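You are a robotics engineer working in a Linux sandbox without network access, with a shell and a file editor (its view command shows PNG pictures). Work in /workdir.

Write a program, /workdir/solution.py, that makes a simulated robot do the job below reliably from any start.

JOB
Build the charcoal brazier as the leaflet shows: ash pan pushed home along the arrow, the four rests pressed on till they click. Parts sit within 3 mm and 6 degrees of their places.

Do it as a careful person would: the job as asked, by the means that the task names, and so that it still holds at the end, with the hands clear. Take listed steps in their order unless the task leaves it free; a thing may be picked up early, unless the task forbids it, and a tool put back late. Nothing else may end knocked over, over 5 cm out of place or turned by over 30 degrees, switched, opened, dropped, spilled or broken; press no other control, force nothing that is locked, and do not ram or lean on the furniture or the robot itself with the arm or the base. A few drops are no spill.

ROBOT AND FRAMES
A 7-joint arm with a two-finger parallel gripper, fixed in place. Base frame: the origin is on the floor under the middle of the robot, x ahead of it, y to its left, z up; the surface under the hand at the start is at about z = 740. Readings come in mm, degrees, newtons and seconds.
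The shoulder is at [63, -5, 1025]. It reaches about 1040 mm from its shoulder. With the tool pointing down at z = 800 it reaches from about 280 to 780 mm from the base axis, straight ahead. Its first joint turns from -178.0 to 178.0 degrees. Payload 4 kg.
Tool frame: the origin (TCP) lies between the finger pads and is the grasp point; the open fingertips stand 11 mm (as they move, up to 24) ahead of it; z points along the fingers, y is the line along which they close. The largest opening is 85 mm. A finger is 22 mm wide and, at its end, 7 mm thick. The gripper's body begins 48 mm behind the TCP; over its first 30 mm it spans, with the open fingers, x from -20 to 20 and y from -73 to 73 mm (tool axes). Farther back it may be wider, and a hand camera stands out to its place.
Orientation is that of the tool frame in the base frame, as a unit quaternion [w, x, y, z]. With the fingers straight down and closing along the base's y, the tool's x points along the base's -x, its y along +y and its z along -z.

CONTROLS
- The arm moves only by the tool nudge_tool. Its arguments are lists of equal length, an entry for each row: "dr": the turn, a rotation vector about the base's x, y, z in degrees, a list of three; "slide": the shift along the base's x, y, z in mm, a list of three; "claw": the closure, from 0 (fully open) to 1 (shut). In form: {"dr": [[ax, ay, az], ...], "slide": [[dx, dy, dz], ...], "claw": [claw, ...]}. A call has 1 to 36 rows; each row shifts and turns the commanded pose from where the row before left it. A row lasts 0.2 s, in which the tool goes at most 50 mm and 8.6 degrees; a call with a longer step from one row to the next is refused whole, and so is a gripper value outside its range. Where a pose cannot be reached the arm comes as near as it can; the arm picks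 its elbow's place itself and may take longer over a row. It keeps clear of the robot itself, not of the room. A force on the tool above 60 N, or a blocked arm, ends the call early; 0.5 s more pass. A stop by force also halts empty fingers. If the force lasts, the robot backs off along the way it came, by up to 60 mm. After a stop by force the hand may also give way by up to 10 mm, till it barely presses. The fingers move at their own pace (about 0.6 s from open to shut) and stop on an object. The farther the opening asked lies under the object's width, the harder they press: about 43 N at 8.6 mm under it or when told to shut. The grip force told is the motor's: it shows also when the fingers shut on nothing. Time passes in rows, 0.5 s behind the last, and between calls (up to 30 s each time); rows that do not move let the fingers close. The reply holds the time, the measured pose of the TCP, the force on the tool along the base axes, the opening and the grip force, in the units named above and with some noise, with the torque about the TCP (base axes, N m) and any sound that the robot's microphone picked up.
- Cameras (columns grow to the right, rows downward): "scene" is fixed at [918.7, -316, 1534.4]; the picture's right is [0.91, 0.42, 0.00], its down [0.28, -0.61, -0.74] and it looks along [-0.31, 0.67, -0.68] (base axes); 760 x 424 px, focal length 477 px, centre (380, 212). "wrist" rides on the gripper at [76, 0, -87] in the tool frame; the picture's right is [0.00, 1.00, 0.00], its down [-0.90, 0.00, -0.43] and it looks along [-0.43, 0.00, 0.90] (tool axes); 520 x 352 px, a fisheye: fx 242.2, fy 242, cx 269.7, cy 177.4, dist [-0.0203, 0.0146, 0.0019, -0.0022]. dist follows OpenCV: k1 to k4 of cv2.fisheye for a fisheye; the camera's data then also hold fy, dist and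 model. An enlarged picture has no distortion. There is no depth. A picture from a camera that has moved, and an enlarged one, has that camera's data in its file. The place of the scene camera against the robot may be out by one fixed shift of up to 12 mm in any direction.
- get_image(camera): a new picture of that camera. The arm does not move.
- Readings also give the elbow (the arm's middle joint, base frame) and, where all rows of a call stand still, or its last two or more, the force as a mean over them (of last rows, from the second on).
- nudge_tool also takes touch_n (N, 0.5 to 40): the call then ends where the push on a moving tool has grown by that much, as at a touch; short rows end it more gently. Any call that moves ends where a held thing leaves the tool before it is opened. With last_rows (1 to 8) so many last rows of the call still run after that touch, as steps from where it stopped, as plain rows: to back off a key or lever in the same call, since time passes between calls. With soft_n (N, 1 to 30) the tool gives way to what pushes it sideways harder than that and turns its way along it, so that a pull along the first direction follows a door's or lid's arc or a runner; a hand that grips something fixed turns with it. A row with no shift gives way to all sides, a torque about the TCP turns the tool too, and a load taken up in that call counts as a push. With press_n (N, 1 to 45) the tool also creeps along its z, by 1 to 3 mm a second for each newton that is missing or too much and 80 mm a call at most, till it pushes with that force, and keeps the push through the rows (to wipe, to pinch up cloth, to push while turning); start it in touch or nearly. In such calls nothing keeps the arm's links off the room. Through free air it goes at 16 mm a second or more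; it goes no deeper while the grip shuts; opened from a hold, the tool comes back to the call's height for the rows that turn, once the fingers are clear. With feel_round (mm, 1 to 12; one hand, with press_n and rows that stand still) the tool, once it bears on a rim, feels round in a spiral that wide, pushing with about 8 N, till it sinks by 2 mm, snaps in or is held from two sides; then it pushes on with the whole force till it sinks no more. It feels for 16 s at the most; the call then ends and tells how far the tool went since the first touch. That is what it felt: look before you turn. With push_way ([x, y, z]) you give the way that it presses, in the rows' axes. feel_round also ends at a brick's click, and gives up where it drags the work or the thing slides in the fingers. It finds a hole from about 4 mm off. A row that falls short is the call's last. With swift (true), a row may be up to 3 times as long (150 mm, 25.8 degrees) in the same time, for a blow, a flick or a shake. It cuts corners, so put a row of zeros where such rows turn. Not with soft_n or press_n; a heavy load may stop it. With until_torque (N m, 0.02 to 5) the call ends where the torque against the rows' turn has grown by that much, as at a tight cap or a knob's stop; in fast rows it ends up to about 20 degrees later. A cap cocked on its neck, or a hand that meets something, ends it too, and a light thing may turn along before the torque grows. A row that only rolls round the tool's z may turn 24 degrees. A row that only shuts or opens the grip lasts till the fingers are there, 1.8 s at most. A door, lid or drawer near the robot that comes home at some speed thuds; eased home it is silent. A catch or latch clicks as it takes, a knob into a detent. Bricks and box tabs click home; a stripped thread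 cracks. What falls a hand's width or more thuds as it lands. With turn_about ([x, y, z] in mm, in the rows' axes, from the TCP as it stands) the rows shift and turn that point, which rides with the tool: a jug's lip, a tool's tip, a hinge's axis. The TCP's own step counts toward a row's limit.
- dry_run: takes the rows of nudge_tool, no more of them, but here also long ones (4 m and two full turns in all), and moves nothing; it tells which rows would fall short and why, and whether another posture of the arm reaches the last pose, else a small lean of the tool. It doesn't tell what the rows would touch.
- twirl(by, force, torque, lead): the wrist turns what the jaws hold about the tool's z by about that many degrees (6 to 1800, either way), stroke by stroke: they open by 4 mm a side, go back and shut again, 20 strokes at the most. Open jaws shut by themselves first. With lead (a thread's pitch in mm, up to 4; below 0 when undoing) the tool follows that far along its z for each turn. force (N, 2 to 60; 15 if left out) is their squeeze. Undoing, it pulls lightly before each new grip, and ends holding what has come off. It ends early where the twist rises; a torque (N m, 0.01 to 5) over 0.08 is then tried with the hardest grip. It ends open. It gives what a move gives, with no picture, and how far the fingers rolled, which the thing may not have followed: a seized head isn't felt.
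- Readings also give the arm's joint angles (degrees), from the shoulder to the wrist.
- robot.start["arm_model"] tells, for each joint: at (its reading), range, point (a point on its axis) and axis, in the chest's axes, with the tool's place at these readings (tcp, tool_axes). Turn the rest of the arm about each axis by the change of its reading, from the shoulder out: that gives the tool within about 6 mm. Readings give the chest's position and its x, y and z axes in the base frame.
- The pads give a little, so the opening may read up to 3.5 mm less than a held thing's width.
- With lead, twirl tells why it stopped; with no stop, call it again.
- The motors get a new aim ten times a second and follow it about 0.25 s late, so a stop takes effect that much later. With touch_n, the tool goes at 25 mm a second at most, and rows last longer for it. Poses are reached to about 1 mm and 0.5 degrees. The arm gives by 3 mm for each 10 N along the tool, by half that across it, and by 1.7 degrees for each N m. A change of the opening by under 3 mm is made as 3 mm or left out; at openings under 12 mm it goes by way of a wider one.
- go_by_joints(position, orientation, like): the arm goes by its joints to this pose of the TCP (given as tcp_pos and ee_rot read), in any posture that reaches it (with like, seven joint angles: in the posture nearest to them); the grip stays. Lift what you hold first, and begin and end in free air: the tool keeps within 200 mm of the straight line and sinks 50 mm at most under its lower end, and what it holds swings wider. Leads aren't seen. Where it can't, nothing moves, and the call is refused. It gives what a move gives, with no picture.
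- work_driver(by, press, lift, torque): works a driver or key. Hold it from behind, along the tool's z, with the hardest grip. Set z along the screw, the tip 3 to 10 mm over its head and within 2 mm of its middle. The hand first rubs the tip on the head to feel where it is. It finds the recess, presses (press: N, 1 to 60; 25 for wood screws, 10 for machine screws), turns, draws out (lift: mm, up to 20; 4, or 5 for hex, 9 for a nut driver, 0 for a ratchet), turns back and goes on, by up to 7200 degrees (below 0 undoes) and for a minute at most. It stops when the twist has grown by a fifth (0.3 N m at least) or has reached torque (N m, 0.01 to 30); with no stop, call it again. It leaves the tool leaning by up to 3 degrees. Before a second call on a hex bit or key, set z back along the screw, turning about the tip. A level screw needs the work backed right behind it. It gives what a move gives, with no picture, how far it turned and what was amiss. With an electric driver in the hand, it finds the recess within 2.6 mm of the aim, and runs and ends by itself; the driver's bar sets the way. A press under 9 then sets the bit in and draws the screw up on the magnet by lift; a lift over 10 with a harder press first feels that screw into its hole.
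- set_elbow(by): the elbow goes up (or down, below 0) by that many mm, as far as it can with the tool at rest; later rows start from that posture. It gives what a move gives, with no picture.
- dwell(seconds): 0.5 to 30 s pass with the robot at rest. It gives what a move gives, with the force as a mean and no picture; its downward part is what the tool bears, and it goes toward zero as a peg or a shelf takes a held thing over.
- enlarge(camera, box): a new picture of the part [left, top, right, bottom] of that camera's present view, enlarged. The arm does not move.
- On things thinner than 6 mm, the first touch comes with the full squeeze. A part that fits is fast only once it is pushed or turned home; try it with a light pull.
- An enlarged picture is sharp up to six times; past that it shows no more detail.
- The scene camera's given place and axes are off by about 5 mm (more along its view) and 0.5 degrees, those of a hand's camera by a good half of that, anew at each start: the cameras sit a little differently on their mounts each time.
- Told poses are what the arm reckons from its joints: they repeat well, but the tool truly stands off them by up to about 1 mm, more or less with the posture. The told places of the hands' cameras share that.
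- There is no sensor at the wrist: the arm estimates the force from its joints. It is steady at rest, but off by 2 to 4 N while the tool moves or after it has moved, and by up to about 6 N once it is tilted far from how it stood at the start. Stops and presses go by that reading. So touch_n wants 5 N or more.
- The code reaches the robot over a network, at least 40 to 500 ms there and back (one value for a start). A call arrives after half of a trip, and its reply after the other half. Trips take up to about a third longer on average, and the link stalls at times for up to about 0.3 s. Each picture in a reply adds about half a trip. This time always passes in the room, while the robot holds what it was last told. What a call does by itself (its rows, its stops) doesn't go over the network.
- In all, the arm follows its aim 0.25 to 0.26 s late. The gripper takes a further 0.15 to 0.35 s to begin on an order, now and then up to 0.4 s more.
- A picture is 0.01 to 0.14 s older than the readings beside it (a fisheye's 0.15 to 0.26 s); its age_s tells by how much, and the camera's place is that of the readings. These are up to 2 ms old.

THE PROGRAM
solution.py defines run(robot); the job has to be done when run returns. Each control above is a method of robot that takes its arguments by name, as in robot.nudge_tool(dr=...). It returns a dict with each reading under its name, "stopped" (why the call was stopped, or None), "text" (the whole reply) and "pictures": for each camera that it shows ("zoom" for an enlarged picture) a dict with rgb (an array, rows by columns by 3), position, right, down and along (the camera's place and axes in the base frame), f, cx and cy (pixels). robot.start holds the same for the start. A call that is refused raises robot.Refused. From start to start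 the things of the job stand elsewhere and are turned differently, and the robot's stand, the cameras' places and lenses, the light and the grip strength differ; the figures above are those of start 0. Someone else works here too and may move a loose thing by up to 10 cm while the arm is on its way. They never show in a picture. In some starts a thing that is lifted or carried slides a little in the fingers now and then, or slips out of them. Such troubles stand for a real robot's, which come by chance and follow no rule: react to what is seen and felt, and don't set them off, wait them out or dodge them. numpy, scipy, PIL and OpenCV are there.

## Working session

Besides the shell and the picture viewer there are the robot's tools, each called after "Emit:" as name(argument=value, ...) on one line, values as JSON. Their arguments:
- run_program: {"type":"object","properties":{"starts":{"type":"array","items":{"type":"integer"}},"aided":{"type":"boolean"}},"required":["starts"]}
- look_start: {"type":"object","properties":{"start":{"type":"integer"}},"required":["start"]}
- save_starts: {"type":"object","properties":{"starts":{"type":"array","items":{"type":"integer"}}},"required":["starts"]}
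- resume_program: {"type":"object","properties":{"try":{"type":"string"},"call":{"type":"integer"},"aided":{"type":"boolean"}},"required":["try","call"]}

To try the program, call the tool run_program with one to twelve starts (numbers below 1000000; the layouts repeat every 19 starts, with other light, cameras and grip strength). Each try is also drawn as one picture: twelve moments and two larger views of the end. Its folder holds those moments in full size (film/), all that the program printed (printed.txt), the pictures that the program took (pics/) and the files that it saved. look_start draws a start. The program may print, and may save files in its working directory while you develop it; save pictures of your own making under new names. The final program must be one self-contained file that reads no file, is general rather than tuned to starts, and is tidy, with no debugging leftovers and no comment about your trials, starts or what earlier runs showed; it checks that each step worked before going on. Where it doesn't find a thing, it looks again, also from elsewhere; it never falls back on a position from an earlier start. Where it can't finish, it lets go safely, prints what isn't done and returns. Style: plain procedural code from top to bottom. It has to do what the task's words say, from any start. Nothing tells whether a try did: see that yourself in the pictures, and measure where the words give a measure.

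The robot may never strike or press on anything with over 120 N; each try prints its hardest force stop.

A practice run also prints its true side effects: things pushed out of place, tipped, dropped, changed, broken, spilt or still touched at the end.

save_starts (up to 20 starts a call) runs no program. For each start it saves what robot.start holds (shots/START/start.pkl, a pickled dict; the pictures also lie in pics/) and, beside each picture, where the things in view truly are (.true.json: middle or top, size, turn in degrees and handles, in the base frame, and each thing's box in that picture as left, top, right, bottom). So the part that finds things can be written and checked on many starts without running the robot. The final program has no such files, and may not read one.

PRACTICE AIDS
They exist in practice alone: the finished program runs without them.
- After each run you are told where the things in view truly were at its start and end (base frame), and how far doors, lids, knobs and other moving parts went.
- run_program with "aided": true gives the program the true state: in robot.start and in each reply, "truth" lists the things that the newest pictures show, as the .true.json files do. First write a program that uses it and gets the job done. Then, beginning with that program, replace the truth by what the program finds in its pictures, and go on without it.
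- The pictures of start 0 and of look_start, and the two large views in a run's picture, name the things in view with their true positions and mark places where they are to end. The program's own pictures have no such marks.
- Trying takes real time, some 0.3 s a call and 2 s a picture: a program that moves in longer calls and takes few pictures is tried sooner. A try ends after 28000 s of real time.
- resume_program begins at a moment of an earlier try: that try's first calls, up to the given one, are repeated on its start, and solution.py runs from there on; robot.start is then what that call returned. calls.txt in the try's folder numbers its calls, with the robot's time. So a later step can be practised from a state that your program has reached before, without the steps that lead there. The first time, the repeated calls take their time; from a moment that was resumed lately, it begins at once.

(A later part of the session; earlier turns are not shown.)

View /workdir/runs/073_start174/film.png

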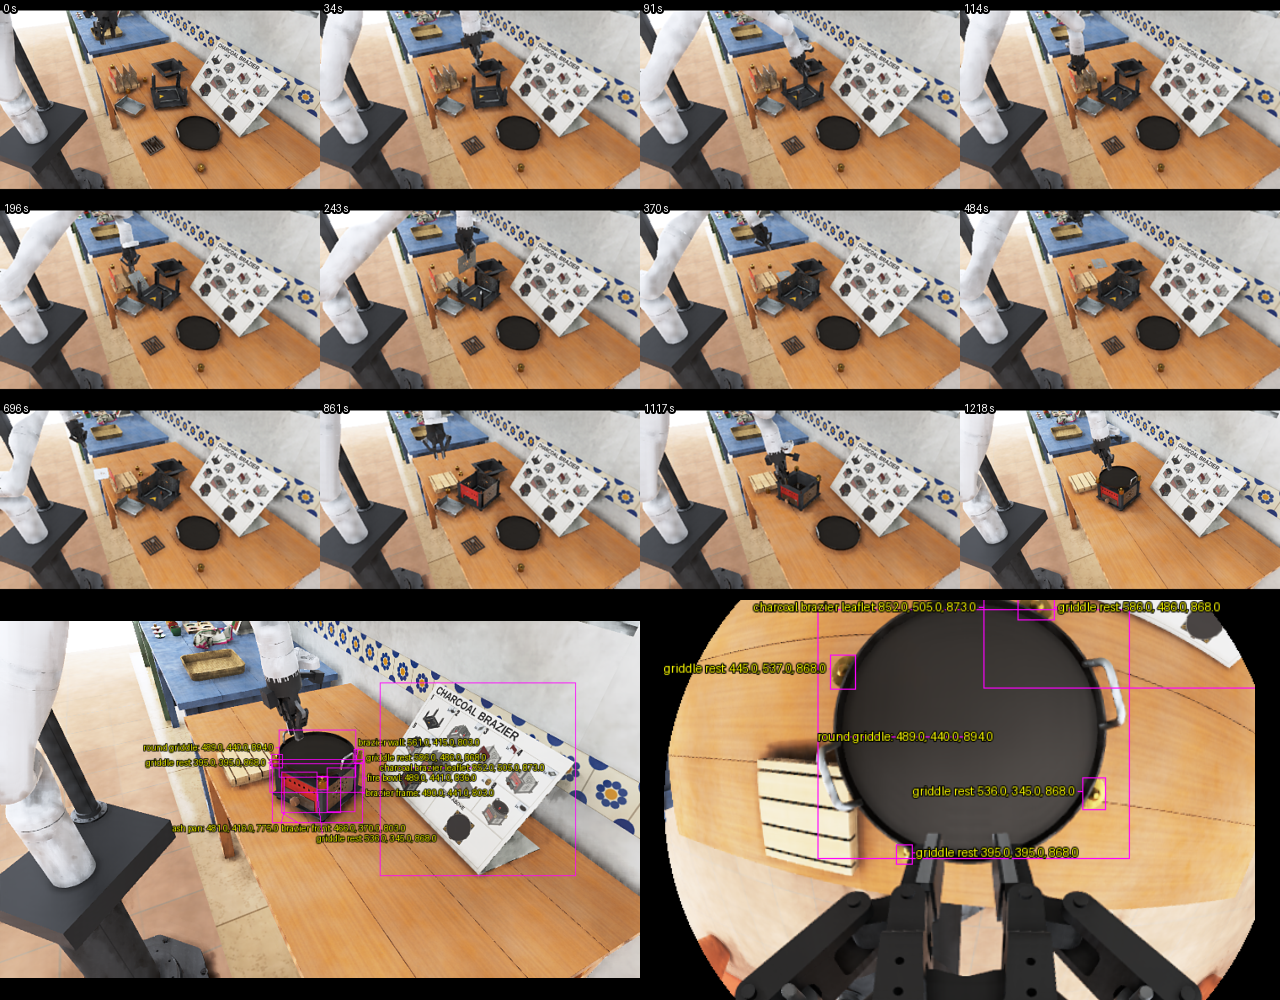

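View /workdir/runs/073_start171/film.png

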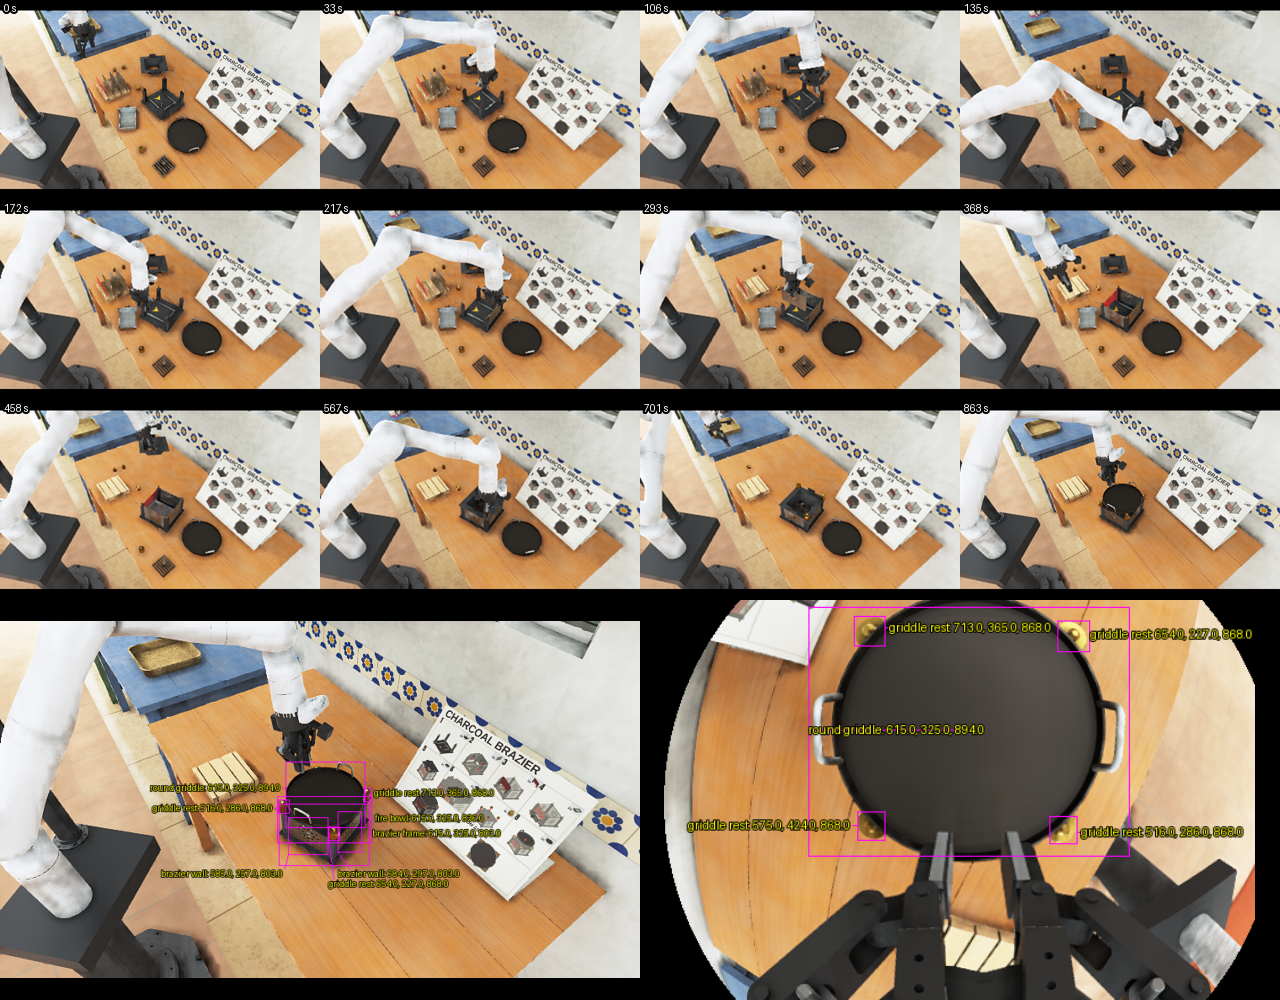

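```bash
cd /workdir; ls runs/073_start174 runs/073_start174/film | head -40; head -5 runs/073_start174/calls.txt | cut -c1-250; grep -c . runs/073_start174/calls.txt; sed -n 466,487p solution.py
```

```text
runs/073_start174:
calls.txt
film
film.png
pics
printed.txt
solution.py

runs/073_start174/film:
00_0s.png
01_34s.png
02_91s.png
03_114s.png
04_196s.png
05_243s.png
06_370s.png
07_484s.png
08_696s.png
09_861s.png
10_1117s.png
11_1218s.png
1 2.0 s nudge_tool
2 3.1 s dwell
3 3.1 s enlarge
4 5.7 s nudge_tool
5 6.8 s dwell
673
FACES = {"wall": face_shape(False), "front": face_shape(True)}
RESTS = ("rest", "toppled rest")
# The least turn after which a thing looks the same (0: any turn).
PERIOD = {"frame": 360, "rack": 180, "wall": 180, "front": 180, "pan": 360, "bowl": 180, "grate": 180,
          "rest": 0, "toppled rest": 360, "griddle": 180, "leaflet": 360}
# What it takes to believe in a thing: the score of its search, and the share of its edges that show.
LEAST_SCORE = {"frame": 0.2, "rack": 0.4, "pan": 0.7, "bowl": 0.6, "grate": 0.7, "rest": 0.8, "toppled rest": 0.8,
               "griddle": 0.7, "leaflet": 0.7}
LEAST_SHARE = {"frame": 0.35, "rack": 0.25, "wall": 0.25, "front": 0.25, "pan": 0.35, "bowl": 0.35, "grate": 0.35,
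               "rest": 0.45, "toppled rest": 0.45, "griddle": 0.35, "leaflet": 0.1}
# Poses that the search can't tell from the right one.
MIX_UPS = {"grate": [flat(x, 0, 0) for x in range(-12, 13, 4)],
           "toppled rest": [flat(0, 0, 0, a) for a in range(0, 360, 20)]}

# The leaflet's steps: each part with its place on the frame.
STEPS = [("wall", flat(0, 75, 18)), ("wall", flat(-75, 0, 18, 90)), ("wall", flat(75, 0, 18, 90)),
         ("front", flat(0, -75, 18)), ("pan", flat(0, -27, 18)), ("bowl", flat(0, 0, 60)), ("grate", flat(0, 0, 64)),
         *[("rest", R @ flat(75, 75, 112)) for R in QUARTERS], ("griddle", flat(0, 0, 134))]
# How far off its place a part with play may be measured to lie.
LEEWAY = {"pan": 2.3, "bowl": 2.3, "grate": 1.9, "griddle": 2.5}
# The pan is carried from the first of these places to the last, and pushed from there by its knob.
PAN_WAY = [flat(0, y, 21) for y in (-162, -120, -79)]
```

Emit:
run_program(starts=[175,176,177,178,179,180,181])

```text
start 175: the program ran to its end; ended at 689 s after 402 calls; force stops 0; side effects: none; picture: runs/074_start175/film.png
truly, at the start (base frame, mm): brazier frame middle [540.0, 381.0, 803.0], turned 49.0 degrees; brazier front middle [200.0, 384.0, 793.0], turned -45.0 degrees; brazier wall middle [228.0, 412.0, 793.0], turned -45.0 degrees; brazier wall middle [259.0, 443.0, 793.0], turned -45.0 degrees; brazier wall middle [287.0, 472.0, 793.0], turned -45.0 degrees; ash pan middle [427.0, 224.0, 757.0], turned 137.0 degrees; fire bowl middle [469.0, 655.0, 775.0], turned -115.0 degrees; fire grate middle [547.0, 86.0, 756.0], turned -1.0 degrees; round griddle middle [776.0, 133.0, 760.0], turned -137.0 degrees; griddle rest middle [362.0, 302.0, 755.0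], turned -127.0 degrees; griddle rest middle [131.0, 476.0, 755.0], turned -144.0 degrees; griddle rest middle [71.0, 662.0, 755.0], turned 82.0 degrees; griddle rest middle [716.0, -37.0, 755.0], turned 88.0 degrees
truly, at the end (base frame, mm): brazier frame middle [540.0, 381.0, 803.0], turned 49.0 degrees; brazier front middle [597.0, 332.0, 803.0], turned -131.0 degrees; brazier wall middle [492.0, 324.0, 803.0], turned -41.0 degrees; ash pan middle [561.0, 364.0, 775.0], turned 49.0 degrees; fire bowl middle [540.0, 380.0, 836.0], turned -131.0 degrees; round griddle middle [541.0, 380.0, 894.0], turned -131.0 degrees; griddle rest middle [532.0, 487.0, 868.0], turned -139.0 degrees; griddle rest middle [646.0, 389.0, 868.0], turned 146.0 degrees; griddle rest middle [434.0, 373.0, 868.0], turned 70.0 degrees; griddle rest middle [548.0, 275.0, 868.0], turned 78.0 degrees
The brazier is built.

start 176: the program ran to its end; ended at 541 s after 390 calls; force stops 0; side effects: none; picture: runs/074_start176/film.png
truly, at the start (base frame, mm): brazier frame middle [665.0, 15.0, 803.0], turned -101.0 degrees; brazier front middle [413.0, 280.0, 793.0], turned -90.0 degrees; brazier wall middle [453.0, 280.0, 793.0], turned -90.0 degrees; brazier wall middle [497.0, 280.0, 793.0], turned -90.0 degrees; brazier wall middle [537.0, 280.0, 793.0], turned -90.0 degrees; ash pan middle [459.0, -98.0, 757.0], turned -15.0 degrees; fire bowl middle [839.0, 336.0, 775.0], turned -178.0 degrees; fire grate middle [469.0, -302.0, 756.0], turned -87.0 degrees; round griddle middle [650.0, -366.0, 760.0], turned -169.0 degrees; griddle rest middle [427.0, 446.0, 755.0], turned 102.0 degrees; griddle rest middle [495.0, 474.0, 755.0], turned 152.0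 degrees; griddle rest middle [633.0, 197.0, 755.0], turned -49.0 degrees; griddle rest middle [408.0, -434.0, 755.0], turned 88.0 degrees
truly, at the end (base frame, mm): brazier frame middle [665.0, 15.0, 803.0], turned -101.0 degrees; brazier front middle [591.0, 28.0, 803.0], turned -101.0 degrees; brazier wall middle [650.0, -59.0, 803.0], turned 169.0 degrees; ash pan middle [639.0, 21.0, 775.0], turned -101.0 degrees; fire bowl middle [666.0, 16.0, 836.0], turned 79.0 degrees; round griddle middle [667.0, 15.0, 894.0], turned -101.0 degrees; griddle rest middle [605.0, 102.0, 868.0], turned 91.0 degrees; griddle rest middle [752.0, 74.0, 868.0], turned 140.0 degrees; griddle rest middle [725.0, -73.0, 868.0], turned -61.0 degrees; griddle rest middle [577.0, -45.0, 868.0], turned 76.0 degrees; charcoal brazier leaflet middle [932.0, -164.0, 873.0], turned -94.0 degrees
The brazier is built.

start 177: the program ran to its end; ended at 804 s after 465 calls; force stops 0; side effects: none; picture: runs/074_start177/film.png
truly, at the start (base frame, mm): brazier frame middle [582.0, 363.0, 803.0], turned -49.0 degrees; brazier front middle [200.0, 384.0, 793.0], turned -45.0 degrees; brazier wall middle [228.0, 412.0, 793.0], turned -45.0 degrees; brazier wall middle [259.0, 443.0, 793.0], turned -45.0 degrees; brazier wall middle [287.0, 472.0, 793.0], turned -45.0 degrees; ash pan middle [456.0, 216.0, 757.0], turned 32.0 degrees; fire bowl middle [451.0, 628.0, 775.0], turned 135.0 degrees; fire grate middle [655.0, -41.0, 756.0], turned 178.0 degrees; round griddle middle [755.0, 154.0, 760.0], turned -22.0 degrees; griddle rest middle [438.0, 405.0, 755.0], turned -111.0 degrees; griddle rest middle [307.0, 772.0, 755.0], turned -74.0 degrees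; griddle rest middle [145.0, 579.0, 755.0], turned 147.0 degrees; griddle rest middle [565.0, 95.0, 755.0], turned -79.0 degrees; charcoal brazier leaflet middle [824.0, 439.0, 873.0], turned -47.0 degrees
truly, at the end (base frame, mm): brazier frame middle [538.0, 391.0, 803.0], turned -18.0 degrees; brazier wall middle [467.0, 414.0, 803.0], turned -109.0 degrees; ash pan middle [529.0, 366.0, 775.0], turned -18.0 degrees; fire bowl middle [539.0, 391.0, 836.0], turned 162.0 degrees; round griddle middle [537.0, 390.0, 894.0], turned -19.0 degrees; griddle rest middle [443.0, 343.0, 868.0], turned -157.0 degrees; griddle rest middle [585.0, 296.0, 868.0], turned -91.0 degrees; griddle rest middle [491.0, 485.0, 868.0], turned 158.0 degrees; griddle rest middle [633.0, 438.0, 868.0], turned -66.0 degrees; charcoal brazier leaflet middle [824.0, 439.0, 873.0], turned -47.0 degrees
Trying again: the pan has left the fingers
The brazier is built.

start 178: the program ran to its end; ended at 101 s after 54 calls; force stops 0; side effects: none; picture: runs/074_start178/film.png
truly, at the start (base frame, mm): brazier frame middle [507.0, 187.0, 803.0], turned 131.0 degrees; brazier front middle [271.0, 243.0, 793.0], turned -45.0 degrees; brazier wall middle [299.0, 271.0, 793.0], turned -45.0 degrees; brazier wall middle [330.0, 302.0, 793.0], turned -45.0 degrees; brazier wall middle [358.0, 330.0, 793.0], turned -45.0 degrees; ash pan middle [660.0, 42.0, 757.0], turned -46.0 degrees; fire bowl middle [547.0, 457.0, 775.0], turned -44.0 degrees; fire grate middle [773.0, -245.0, 756.0], turned 50.0 degrees; round griddle middle [869.0, -96.0, 760.0], turned -52.0 degrees; griddle rest middle [395.0, 479.0, 755.0], turned -150.0 degrees; griddle rest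 middle [361.0, 398.0, 755.0], turned 54.0 degrees; griddle rest middle [306.0, 472.0, 755.0], turned -26.0 degrees; griddle rest middle [689.0, -62.0, 755.0], turned 59.0 degrees
truly, at the end (base frame, mm): brazier frame middle [507.0, 187.0, 803.0], turned 131.0 degrees; brazier front middle [271.0, 243.0, 793.0], turned -45.0 degrees; brazier wall middle [299.0, 271.0, 793.0], turned -45.0 degrees; brazier wall middle [330.0, 302.0, 793.0], turned -45.0 degrees; brazier wall middle [358.0, 330.0, 793.0], turned -45.0 degrees; ash pan middle [660.0, 42.0, 757.0], turned -46.0 degrees; fire bowl middle [547.0, 457.0, 775.0], turned -44.0 degrees; fire grate middle [773.0, -245.0, 756.0], turned 50.0 degrees; round griddle middle [869.0, -96.0, 760.0], turned -52.0 degrees; griddle rest middle [395.0, 479.0, 755.0], turned -150.0 degrees; griddle rest middle [361.0, 398.0, 755.0], turned 54.0 degrees; griddle rest middle [306.0, 472.0, 755.0], turned -26.0 degrees; griddle rest middle [689.0, -62.0, 755.0], turned 59.0 degrees
Stopped: not found: grate. Not done: wall, wall, wall, front, pan, bowl, grate, rest, rest, rest, rest, griddle

start 179: the program ran to its end; ended at 737 s after 443 calls; force stops 0; side effects: none; picture: runs/074_start179/film.png
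truly, at the start (base frame, mm): brazier frame middle [514.0, 303.0, 803.0], turned -40.0 degrees; brazier front middle [200.0, 313.0, 793.0], turned -45.0 degrees; brazier wall middle [228.0, 342.0, 793.0], turned -45.0 degrees; brazier wall middle [259.0, 373.0, 793.0], turned -45.0 degrees; brazier wall middle [287.0, 401.0, 793.0], turned -45.0 degrees; ash pan middle [545.0, 66.0, 757.0], turned -42.0 degrees; fire bowl middle [378.0, 576.0, 775.0], turned 38.0 degrees; fire grate middle [606.0, -47.0, 756.0], turned -61.0 degrees; round griddle middle [801.0, 14.0, 760.0], turned 145.0 degrees; griddle rest middle [450.0, 463.0, 755.0], turned -36.0 degrees; griddle rest middle [418.0, 176.0, 755.0], turned -67.0 degrees; griddle rest middle [113.0, 537.0, 755.0], turned 126.0 degrees; griddle rest middle [647.0, -150.0, 755.0], turned 141.0 degrees
truly, at the end (base frame, mm): brazier frame middle [514.0, 303.0, 803.0], turned -40.0 degrees; brazier wall middle [456.0, 352.0, 803.0], turned -130.0 degrees; ash pan middle [497.0, 283.0, 775.0], turned -40.0 degrees; fire bowl middle [514.0, 303.0, 836.0], turned -40.0 degrees; round griddle middle [513.0, 304.0, 894.0], turned 140.0 degrees; griddle rest middle [523.0, 198.0, 868.0], turned -44.0 degrees; griddle rest middle [620.0, 312.0, 868.0], turned -84.0 degrees; griddle rest middle [505.0, 409.0, 868.0], turned 117.0 degrees; griddle rest middle [409.0, 294.0, 868.0], turned 130.0 degrees; charcoal brazier leaflet middle [866.0, 331.0, 873.0], turned -52.0 degrees
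The brazier is built.

start 180: the program ran to its end; ended at 677 s after 422 calls; force stops 0; side effects: none; picture: runs/074_start180/film.png
truly, at the start (base frame, mm): brazier frame middle [610.0, -63.0, 803.0], turned -79.0 degrees; brazier front middle [363.0, 180.0, 793.0], turned -90.0 degrees; brazier wall middle [403.0, 180.0, 793.0], turned -90.0 degrees; brazier wall middle [447.0, 180.0, 793.0], turned -90.0 degrees; brazier wall middle [487.0, 180.0, 793.0], turned -90.0 degrees; ash pan middle [408.0, -121.0, 757.0], turned 92.0 degrees; fire bowl middle [716.0, 150.0, 775.0], turned 3.0 degrees; fire grate middle [472.0, -246.0, 756.0], turned -89.0 degrees; round griddle middle [579.0, -414.0, 760.0], turned 173.0 degrees; griddle rest middle [604.0, 335.0, 755.0], turned -41.0 degrees; griddle rest middle [570.0, 143.0, 755.0], turned 32.0 degrees; griddle rest middle [503.0, 349.0, 755.0], turned -125.0 degrees; griddle rest middle [412.0, -514.0, 755.0], turned 155.0 degrees
truly, at the end (base frame, mm): brazier frame middle [610.0, -63.0, 803.0], turned -79.0 degrees; brazier front middle [536.0, -77.0, 803.0], turned 101.0 degrees; brazier wall middle [624.0, -136.0, 803.0], turned -169.0 degrees; ash pan middle [584.0, -69.0, 775.0], turned -79.0 degrees; fire bowl middle [610.0, -63.0, 836.0], turned -79.0 degrees; round griddle middle [611.0, -63.0, 894.0], turned -79.0 degrees; griddle rest middle [521.0, -5.0, 868.0], turned -29.0 degrees; griddle rest middle [698.0, -122.0, 868.0], turned 43.0 degrees; griddle rest middle [551.0, -152.0, 868.0], turned -112.0 degrees; griddle rest middle [668.0, 25.0, 868.0], turned 167.0 degrees; charcoal brazier leaflet middle [869.0, -291.0, 873.0], turned -89.0 degrees
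The brazier is built.

start 181: the program ran to its end; ended at 653 s after 431 calls; force stops 0; side effects: none; picture: runs/074_start181/film.png
truly, at the start (base frame, mm): brazier frame middle [404.0, 259.0, 803.0], turned -144.0 degrees; brazier front middle [200.0, 384.0, 793.0], turned -45.0 degrees; brazier wall middle [229.0, 412.0, 793.0], turned -45.0 degrees; brazier wall middle [259.0, 443.0, 793.0], turned -45.0 degrees; brazier wall middle [288.0, 472.0, 793.0], turned -45.0 degrees; ash pan middle [632.0, 339.0, 757.0], turned -97.0 degrees; fire bowl middle [477.0, 549.0, 775.0], turned -156.0 degrees; fire grate middle [553.0, 41.0, 756.0], turned -43.0 degrees; round griddle middle [788.0, 104.0, 760.0], turned 3.0 degrees; griddle rest middle [193.0, 574.0, 755.0], turned 50.0 degrees; griddle rest middle [323.0, 704.0, 755.0], turned -150.0 degrees; griddle rest middle [87.0, 497.0, 755.0], turned -174.0 degrees; griddle rest middle [601.0, 165.0, 755.0], turned -167.0 degrees
truly, at the end (base frame, mm): brazier frame middle [490.0, 215.0, 803.0], turned -145.0 degrees; brazier front middle [447.0, 277.0, 803.0], turned -145.0 degrees; brazier wall middle [429.0, 172.0, 803.0], turned -55.0 degrees; ash pan middle [476.0, 237.0, 775.0], turned -145.0 degrees; fire bowl middle [490.0, 216.0, 836.0], turned -145.0 degrees; round griddle middle [490.0, 216.0, 894.0], turned 35.0 degrees; griddle rest middle [594.0, 196.0, 868.0], turned 49.0 degrees; griddle rest middle [385.0, 233.0, 868.0], turned -144.0 degrees; griddle rest middle [508.0, 319.0, 868.0], turned -170.0 degrees; griddle rest middle [471.0, 110.0, 868.0], turned -160.0 degrees
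The brazier is built.
```

View /workdir/runs/074_start178/film.png

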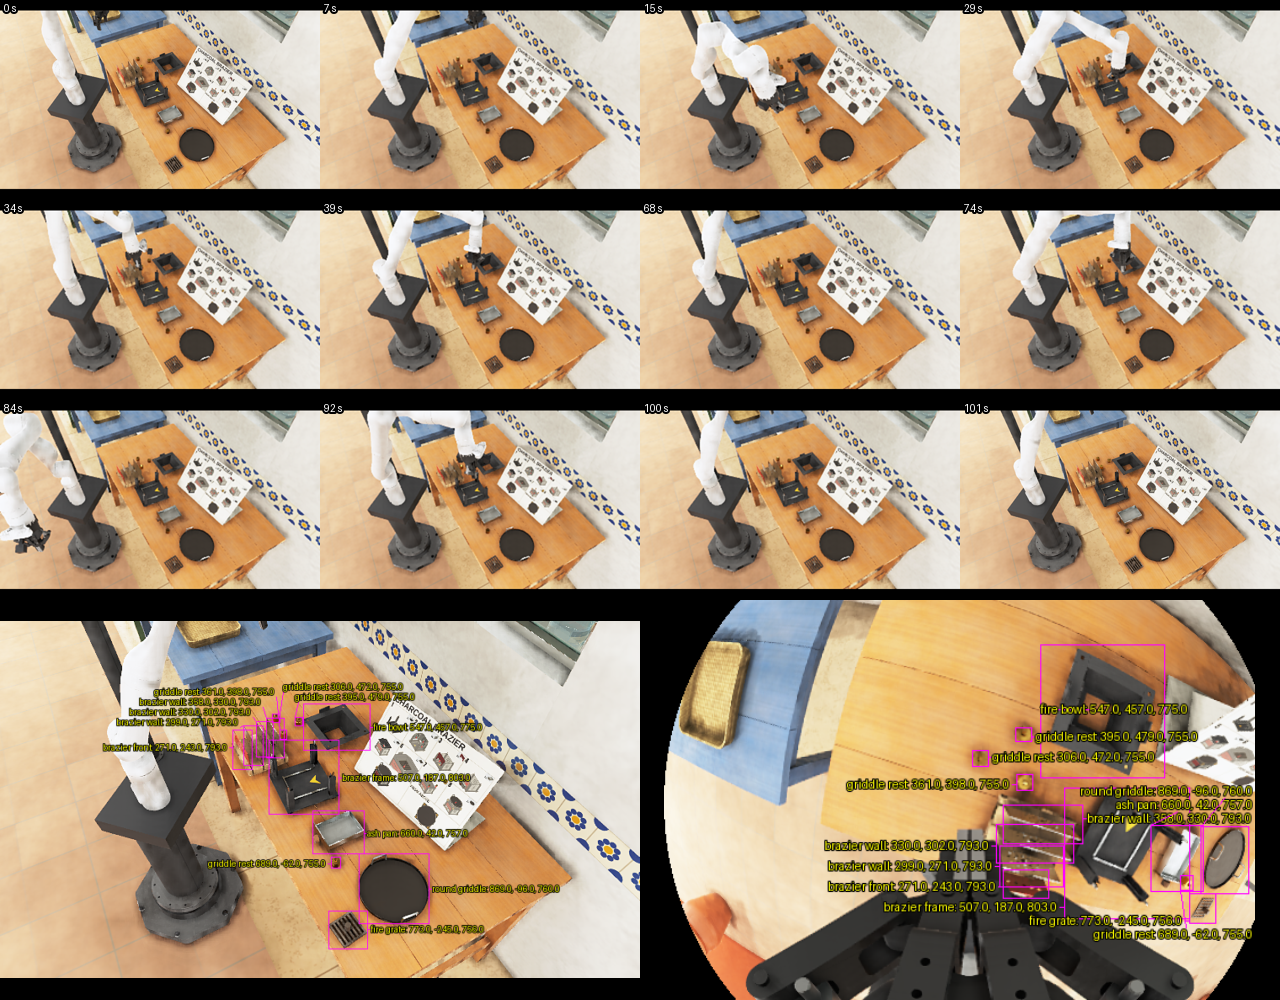

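```bash
cd /workdir; ls runs/074_start178/pics | head -60; sed -n '1112,1345p' solution.py
```

```text
000_scene.json
000_scene.png
000_wrist.json
000_wrist.png
003_zoom.json
003_zoom.png
007_zoom.json
007_zoom.png
010_zoom.json
010_zoom.png
014_zoom.json
014_zoom.png
017_zoom.json
017_zoom.png
021_zoom.json
021_zoom.png
025_zoom.json
025_zoom.png
029_zoom.json
029_zoom.png
033_zoom.json
033_zoom.png
036_zoom.json
036_zoom.png
040_zoom.json
040_zoom.png
044_zoom.json
044_zoom.png
047_zoom.json
047_zoom.png
051_zoom.json
051_zoom.png
054_zoom.json
054_zoom.png
058_zoom.json
058_zoom.png
061_zoom.json
061_zoom.png
065_zoom.json
065_zoom.png
# ---------------------------------------------------------------- knowing where the things are
# A thing is "fixed", "racked" (a panel in the rack), "loose" (level on the table), "astray" (lying anyhow) or "built".
# While it has to be looked for again, its "lost" is the pose near which it should be.

def add_thing(kind, T, state):
    S.things.append(Thing(kind=kind, pose=T, state=state, site=None, stuck=False, lost=None, upset=False,
                          tries=0, searches=0))
    return S.things[-1]


def blinds(*left_out):
    held = [(SHAPES[S.held.kind], S.tool @ S.grip)] if S.held else []
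    return held + [(SHAPES[t.kind], t.pose) for t in others(*left_out)]


def built():
    return [t for t in S.things if t.state == "built"]


def brazier():
    """The frame and all that is built on it, as one shape."""
    m = shape()
    add_shape(m, SHAPES["frame"], np.eye(4))
    for part in built():
        add_shape(m, SHAPES[part.kind], part.site, edges=part.kind != "grate")  # the grate has too much play to go by
    m.paints = [] if len(built()) > 4 else SHAPES["frame"].paints
    return m


def share_in_view(points, tool, covers):
    """The share of the points that the camera sees from a tool pose, past some shapes."""
    uv, eye = fisheye(points, tool), put(tool, S.mount[:3, 3])
    seen = (uv > (60, 0)).all(1) & (uv < np.array(S.lens["rgb"].shape[1::-1]) - (60, 0)).all(1)
    for m, T in [(finger_shape(round(S.gap)), tool), *covers]:
        seen[seen] = ~hidden(points[seen], eye, m, T)
    return seen.mean()


def look_from_above(p, radius, height, twist=None, aside=(0, 0, 0)):
    """A picture of the table round p, from over it or over a point aside of it, with the fingers out of the way."""
    az = bearing(p - SHOULDER)
    twist = np.clip(S.reply["joint angles"][6], -110, 110) if twist is None else twist
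    for back in [*sorted(range(-200, 700, 20), key=abs), 0]:
        d = aside - back * heading(az)
        slant = np.degrees(np.arctan2(np.linalg.norm(d), height)) * unit(np.cross((0, 0, 1), d))
        T = pose(turn=slant) @ tool_at((0, 0, 0), az + twist, 10)
        T = shifted(T, (*p[:2], TABLE + height) + d - put(T, S.mount[:3, 3]))
        if stretch(T) < REACH - 10:
            break
    travel(tucked(overhead(T)))
    return picture(np.vstack([circle((*p[:2], z), radius) for z in (TABLE, max(TABLE, p[2]) + 60)]))


def survey(twist, shift=0):
    """Pictures of all of the table that the arm can reach."""
    azimuths = sorted(np.arange(-48, 81, 32) + shift, reverse=bool(polar(S.tool)[0] > 16))
    return [look_from_above(SHOULDER + 590 * heading(az), 380, 500, twist) for az in azimuths]


def find(kind, views, top, known, m=None, guess=None):
    """Where a kind of thing shows best in a top view, apart from the known things, and the share of its edges that do.

    The share is 0 if the thing doesn't show. At a guess that the search doesn't bear out, it has to show more clearly.
    """
    m, least = m or SHAPES[kind], LEAST_SCORE[kind]
    covers = [(SHAPES[t.kind], t.pose) for t in known]
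    level = [(SHAPES[t.kind], t.pose) for t in known if t.state != "astray"]
    peaks = [(score, T) for score, T in search(kind, m, top) if score > least
             and not any(hidden(put(T, [(0, 0, -1)]), put(T, (0, 0, 2000)), *other)[0] for other in level)][:4]
    starts = [(score, T @ P) for score, T in peaks if score > peaks[0][0] - 0.3 for P in MIX_UPS.get(kind, [np.eye(4)])]
    if guess is not None:
        starts.append((max([least] + [score for score, T in peaks if apart(T, guess)[0] < 20]), guess))
    results = [(0, 0, None)]
    for score, start in starts:
        turn = {"rest": 0, "toppled rest": 9}.get(kind, 3)
        T, share = fit(m, start, views, (2.5, 2.5, 0, 0, 0, turn), blinds=covers)
        results.append((score + 2 * share, share * (share > LEAST_SHARE[kind] + 0.25 * (score == least)), T))
    _, share, T = max(results, key=lambda result: result[0])
    return T, share


def calibrate(frame_pose):
    """Finds how the camera really sits on the hand, from three looks at the frame. Gives the frame's pose."""
    side = np.sign(S.reply["joint angles"][6]) or 1
    views = [look_from_above(frame_pose[:3, 3], 140, height, twist * side)
             for twist, height in ((115, 300), (0, 350), (-115, 300))]
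    m = SHAPES["frame"]
    for _, T in search("frame", m, top_view(views, frame_pose[:2, 3], 270))[:2]:
        S.mount = mount_of(S.lens, S.home)
        T, _ = fit(m, T, views, (3, 3, 0, 0, 0, 2), trim=(3.5, 3.5, 3.5, 0.3, 0.3, 0.3))
        T, share = fit(m, T, views, (1, 1, 0, 0, 0, 0.5), trim=(1, 1, 1, 0.2, 0.2, 0.2))
        if share > 0.55:
            return T
    S.mount = mount_of(S.lens, S.home)
    raise Trouble("the looks at the frame don't agree")


def add_panels(rack, views):
    """Adds the rack's four panels, of which the reddest is the front."""
    S.rack, redness = rack, []
    for slot in SLOTS:
        points = put(rack.pose @ slot, box(range(-60, 61, 10), (0,), (70, 82)))
        redness.append(sum(sample(view.colours["red"] + 1, project(view, points[None])[0]).sum() for view in views))
    for k, slot in enumerate(SLOTS):
        add_thing("front" if k == np.argmax(redness) else "wall", rack.pose @ slot, "racked").site = slot


def take_stock():
    """Looks over the table till the frame and all the other things are found."""
    side = np.sign(S.reply["joint angles"][6]) or 1
    missing = ["bowl", "griddle", "pan", "rack", "grate", "rest", "rest", "rest", "rest", "leaflet"]
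    for twist, shift in ((90 * side, 0), (-90 * side, 16), (0, -16)):
        straighten()
        views = survey(twist, shift)
        if not S.frame:
            T, share = find("frame", views, top_view(views, *WHOLE_TABLE), [])
            try:
                S.frame = share and add_thing("frame", calibrate(T), "loose")
            except Trouble:
                continue
        top = top_view(views, *WHOLE_TABLE)
        for kind in missing[:] if S.frame else []:
            T, share = find(kind, views, top, S.things, rack_shape(True) if kind == "rack" else None)
            if share:
                missing.remove(kind)
                add_thing(kind, T, "fixed" if kind in ("rack", "leaflet") else "loose")
                if kind == "rack":
                    add_panels(S.things[-1], views)
        if S.frame and set(missing) <= {"leaflet"}:
            S.edge = find_edge(views)
            S.table = table_area()
            return
    raise Trouble("not found: " + ", ".join(missing if S.frame else ["frame"]))


def find_edge(views):
    """The table's near edge: the clearest line, square with the rack, between the rack and the robot."""
    middle = flat(*np.mean([t.pose[:2, 3] for t in S.things], 0), TABLE, yaw_of(S.rack.pose))
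    axes = min((middle @ R for R in QUARTERS), key=lambda A: put(inv(A), SHOULDER)[1])
    rack = put(inv(axes) @ S.rack.pose, SHAPES["rack"].bounds)[:, 1].min()
    results = [fit(EDGE, axes @ flat(0, y, 0), views, (0, 3, 0, 0, 0, 0.3), blinds=blinds())
               for y in np.arange(rack - 10, put(inv(axes), SHOULDER)[1] + 120, -10)]
    return max(results, key=lambda result: result[1])[0]


def table_area():
    """A rectangle that is safely on the table: square with its edge, and round all the things."""
    feet = np.vstack([footprint(t.kind, t.pose) for t in S.things])
    return feet.min(0), feet.max(0)


def footprint(kind, T):
    """The points at which a thing touches the table, in the axes of the table's edge."""
    skin = put(T, SHAPES[kind].skin)
    return put(inv(S.edge), skin[skin[:, 2] < TABLE + 1])[:, :2]


def set_pose(thing, T):
    """Notes a thing's pose; the parts put on the frame and the panels in the rack go with it."""
    change, thing.pose = T @ inv(thing.pose), T
    for t in S.things:
        on_frame = t.state == "built" or (t.state == "astray" and not t.upset)
        if (thing is S.frame and on_frame) or (thing is S.rack and t.state == "racked"):
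            t.pose = change @ t.pose


def whole(thing):
    """A thing's shape, and the things that it is made of."""
    return (brazier(), [thing, *built()]) if thing is S.frame else (SHAPES[thing.kind], [thing])


def confirm(thing, *views, spread=None):
    """Corrects a thing's pose by pictures. Tells whether it is still about there."""
    thing = S.rack if thing.state == "racked" else thing
    m, members = whole(thing)
    usual = (2, 2, 2, 2, 2, 2) if thing.state == "astray" else (3, 3, 0, 0, 0, 2 * bool(PERIOD[thing.kind]))
    T, share = fit(m, thing.pose, views, spread or usual, blinds=blinds(*members))
    if share > LEAST_SHARE[thing.kind] + 0.1:
        set_pose(thing, T)
    return share > LEAST_SHARE[thing.kind] + 0.1


def spot(thing, views, area):
    """Searches pictures for a thing on the table; an upset rest may have toppled. Tells whether it was found."""
    m, members = whole(thing)
    top = top_view(views, *area)
    forms = {kind: SHAPES[kind] for kind in RESTS} if thing.kind in RESTS and thing.upset else {thing.kind: m}
    results = [(*find(kind, views, top, others(*members), m, thing.pose), kind) for kind, m in forms.items()]
    loyalty = 1.25 if len(views) == 1 else 1    # one picture has to be clear about it before a rest changes its form
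    T, share, kind = max(results, key=lambda result: result[1] * (loyalty if result[2] == thing.kind else 1))
    if share:
        thing.kind, thing.state = kind, "loose"
        turn = wrap(yaw_of(T) - yaw_of(thing.pose), PERIOD[kind] or 1e-6)
        set_pose(thing, flat(*T[:3, 3], yaw_of(thing.pose) + turn))
    return share > 0


def surroundings(thing, radius):
    return thing.pose[:2, 3], radius + 40 + np.linalg.norm(SHAPES[thing.kind].bounds[:, :2], axis=1).max()


def refind(thing, *views):
    """Measures a thing in pictures, or else searches them for it. Tells whether it shows."""
    return confirm(thing, *views) or spot(thing, views, surroundings(thing, 110))


def seek(thing):
    """Looks for a thing that is not where it was: near there from two sides, then all over the table."""
    for twist in (None, -100 * (np.sign(S.reply["joint angles"][6]) or 1)):
        if spot(thing, [look_from_above(thing.pose[:3, 3], 240, 420, twist)], surroundings(thing, 170)):
            return
    if not spot(thing, survey(90, 8), WHOLE_TABLE):
        raise Trouble(f"the {thing.kind} is not to be found")


def review(p, *needed):
    """Looks at the table round p, and brings what is known of the loose things there up to date."""
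    view = look_from_above(p, 230, 380)
    lost = []
    for t in others():
        if t.state == "loose" and np.linalg.norm((t.pose[:3, 3] - p)[:2]) < 260:
            shown = share_in_view(put(t.pose, SHAPES[t.kind].points[::5]), S.tool, blinds(*whole(t)[1]))
            if (shown > 0.75 or t in needed) and not confirm(t, view):
                lost.append(t)
    for t in lost:
        if not spot(t, [view], surroundings(t, 130)):
            seek(t)


def look_round(p, radius, height, first):
    """Three pictures of the table round p from different sides."""
    az = bearing(p - SHOULDER) + first
    return [look_from_above(p, radius, height, aside=140 * heading(az + a)) for a in (0, 120, 240)]
```

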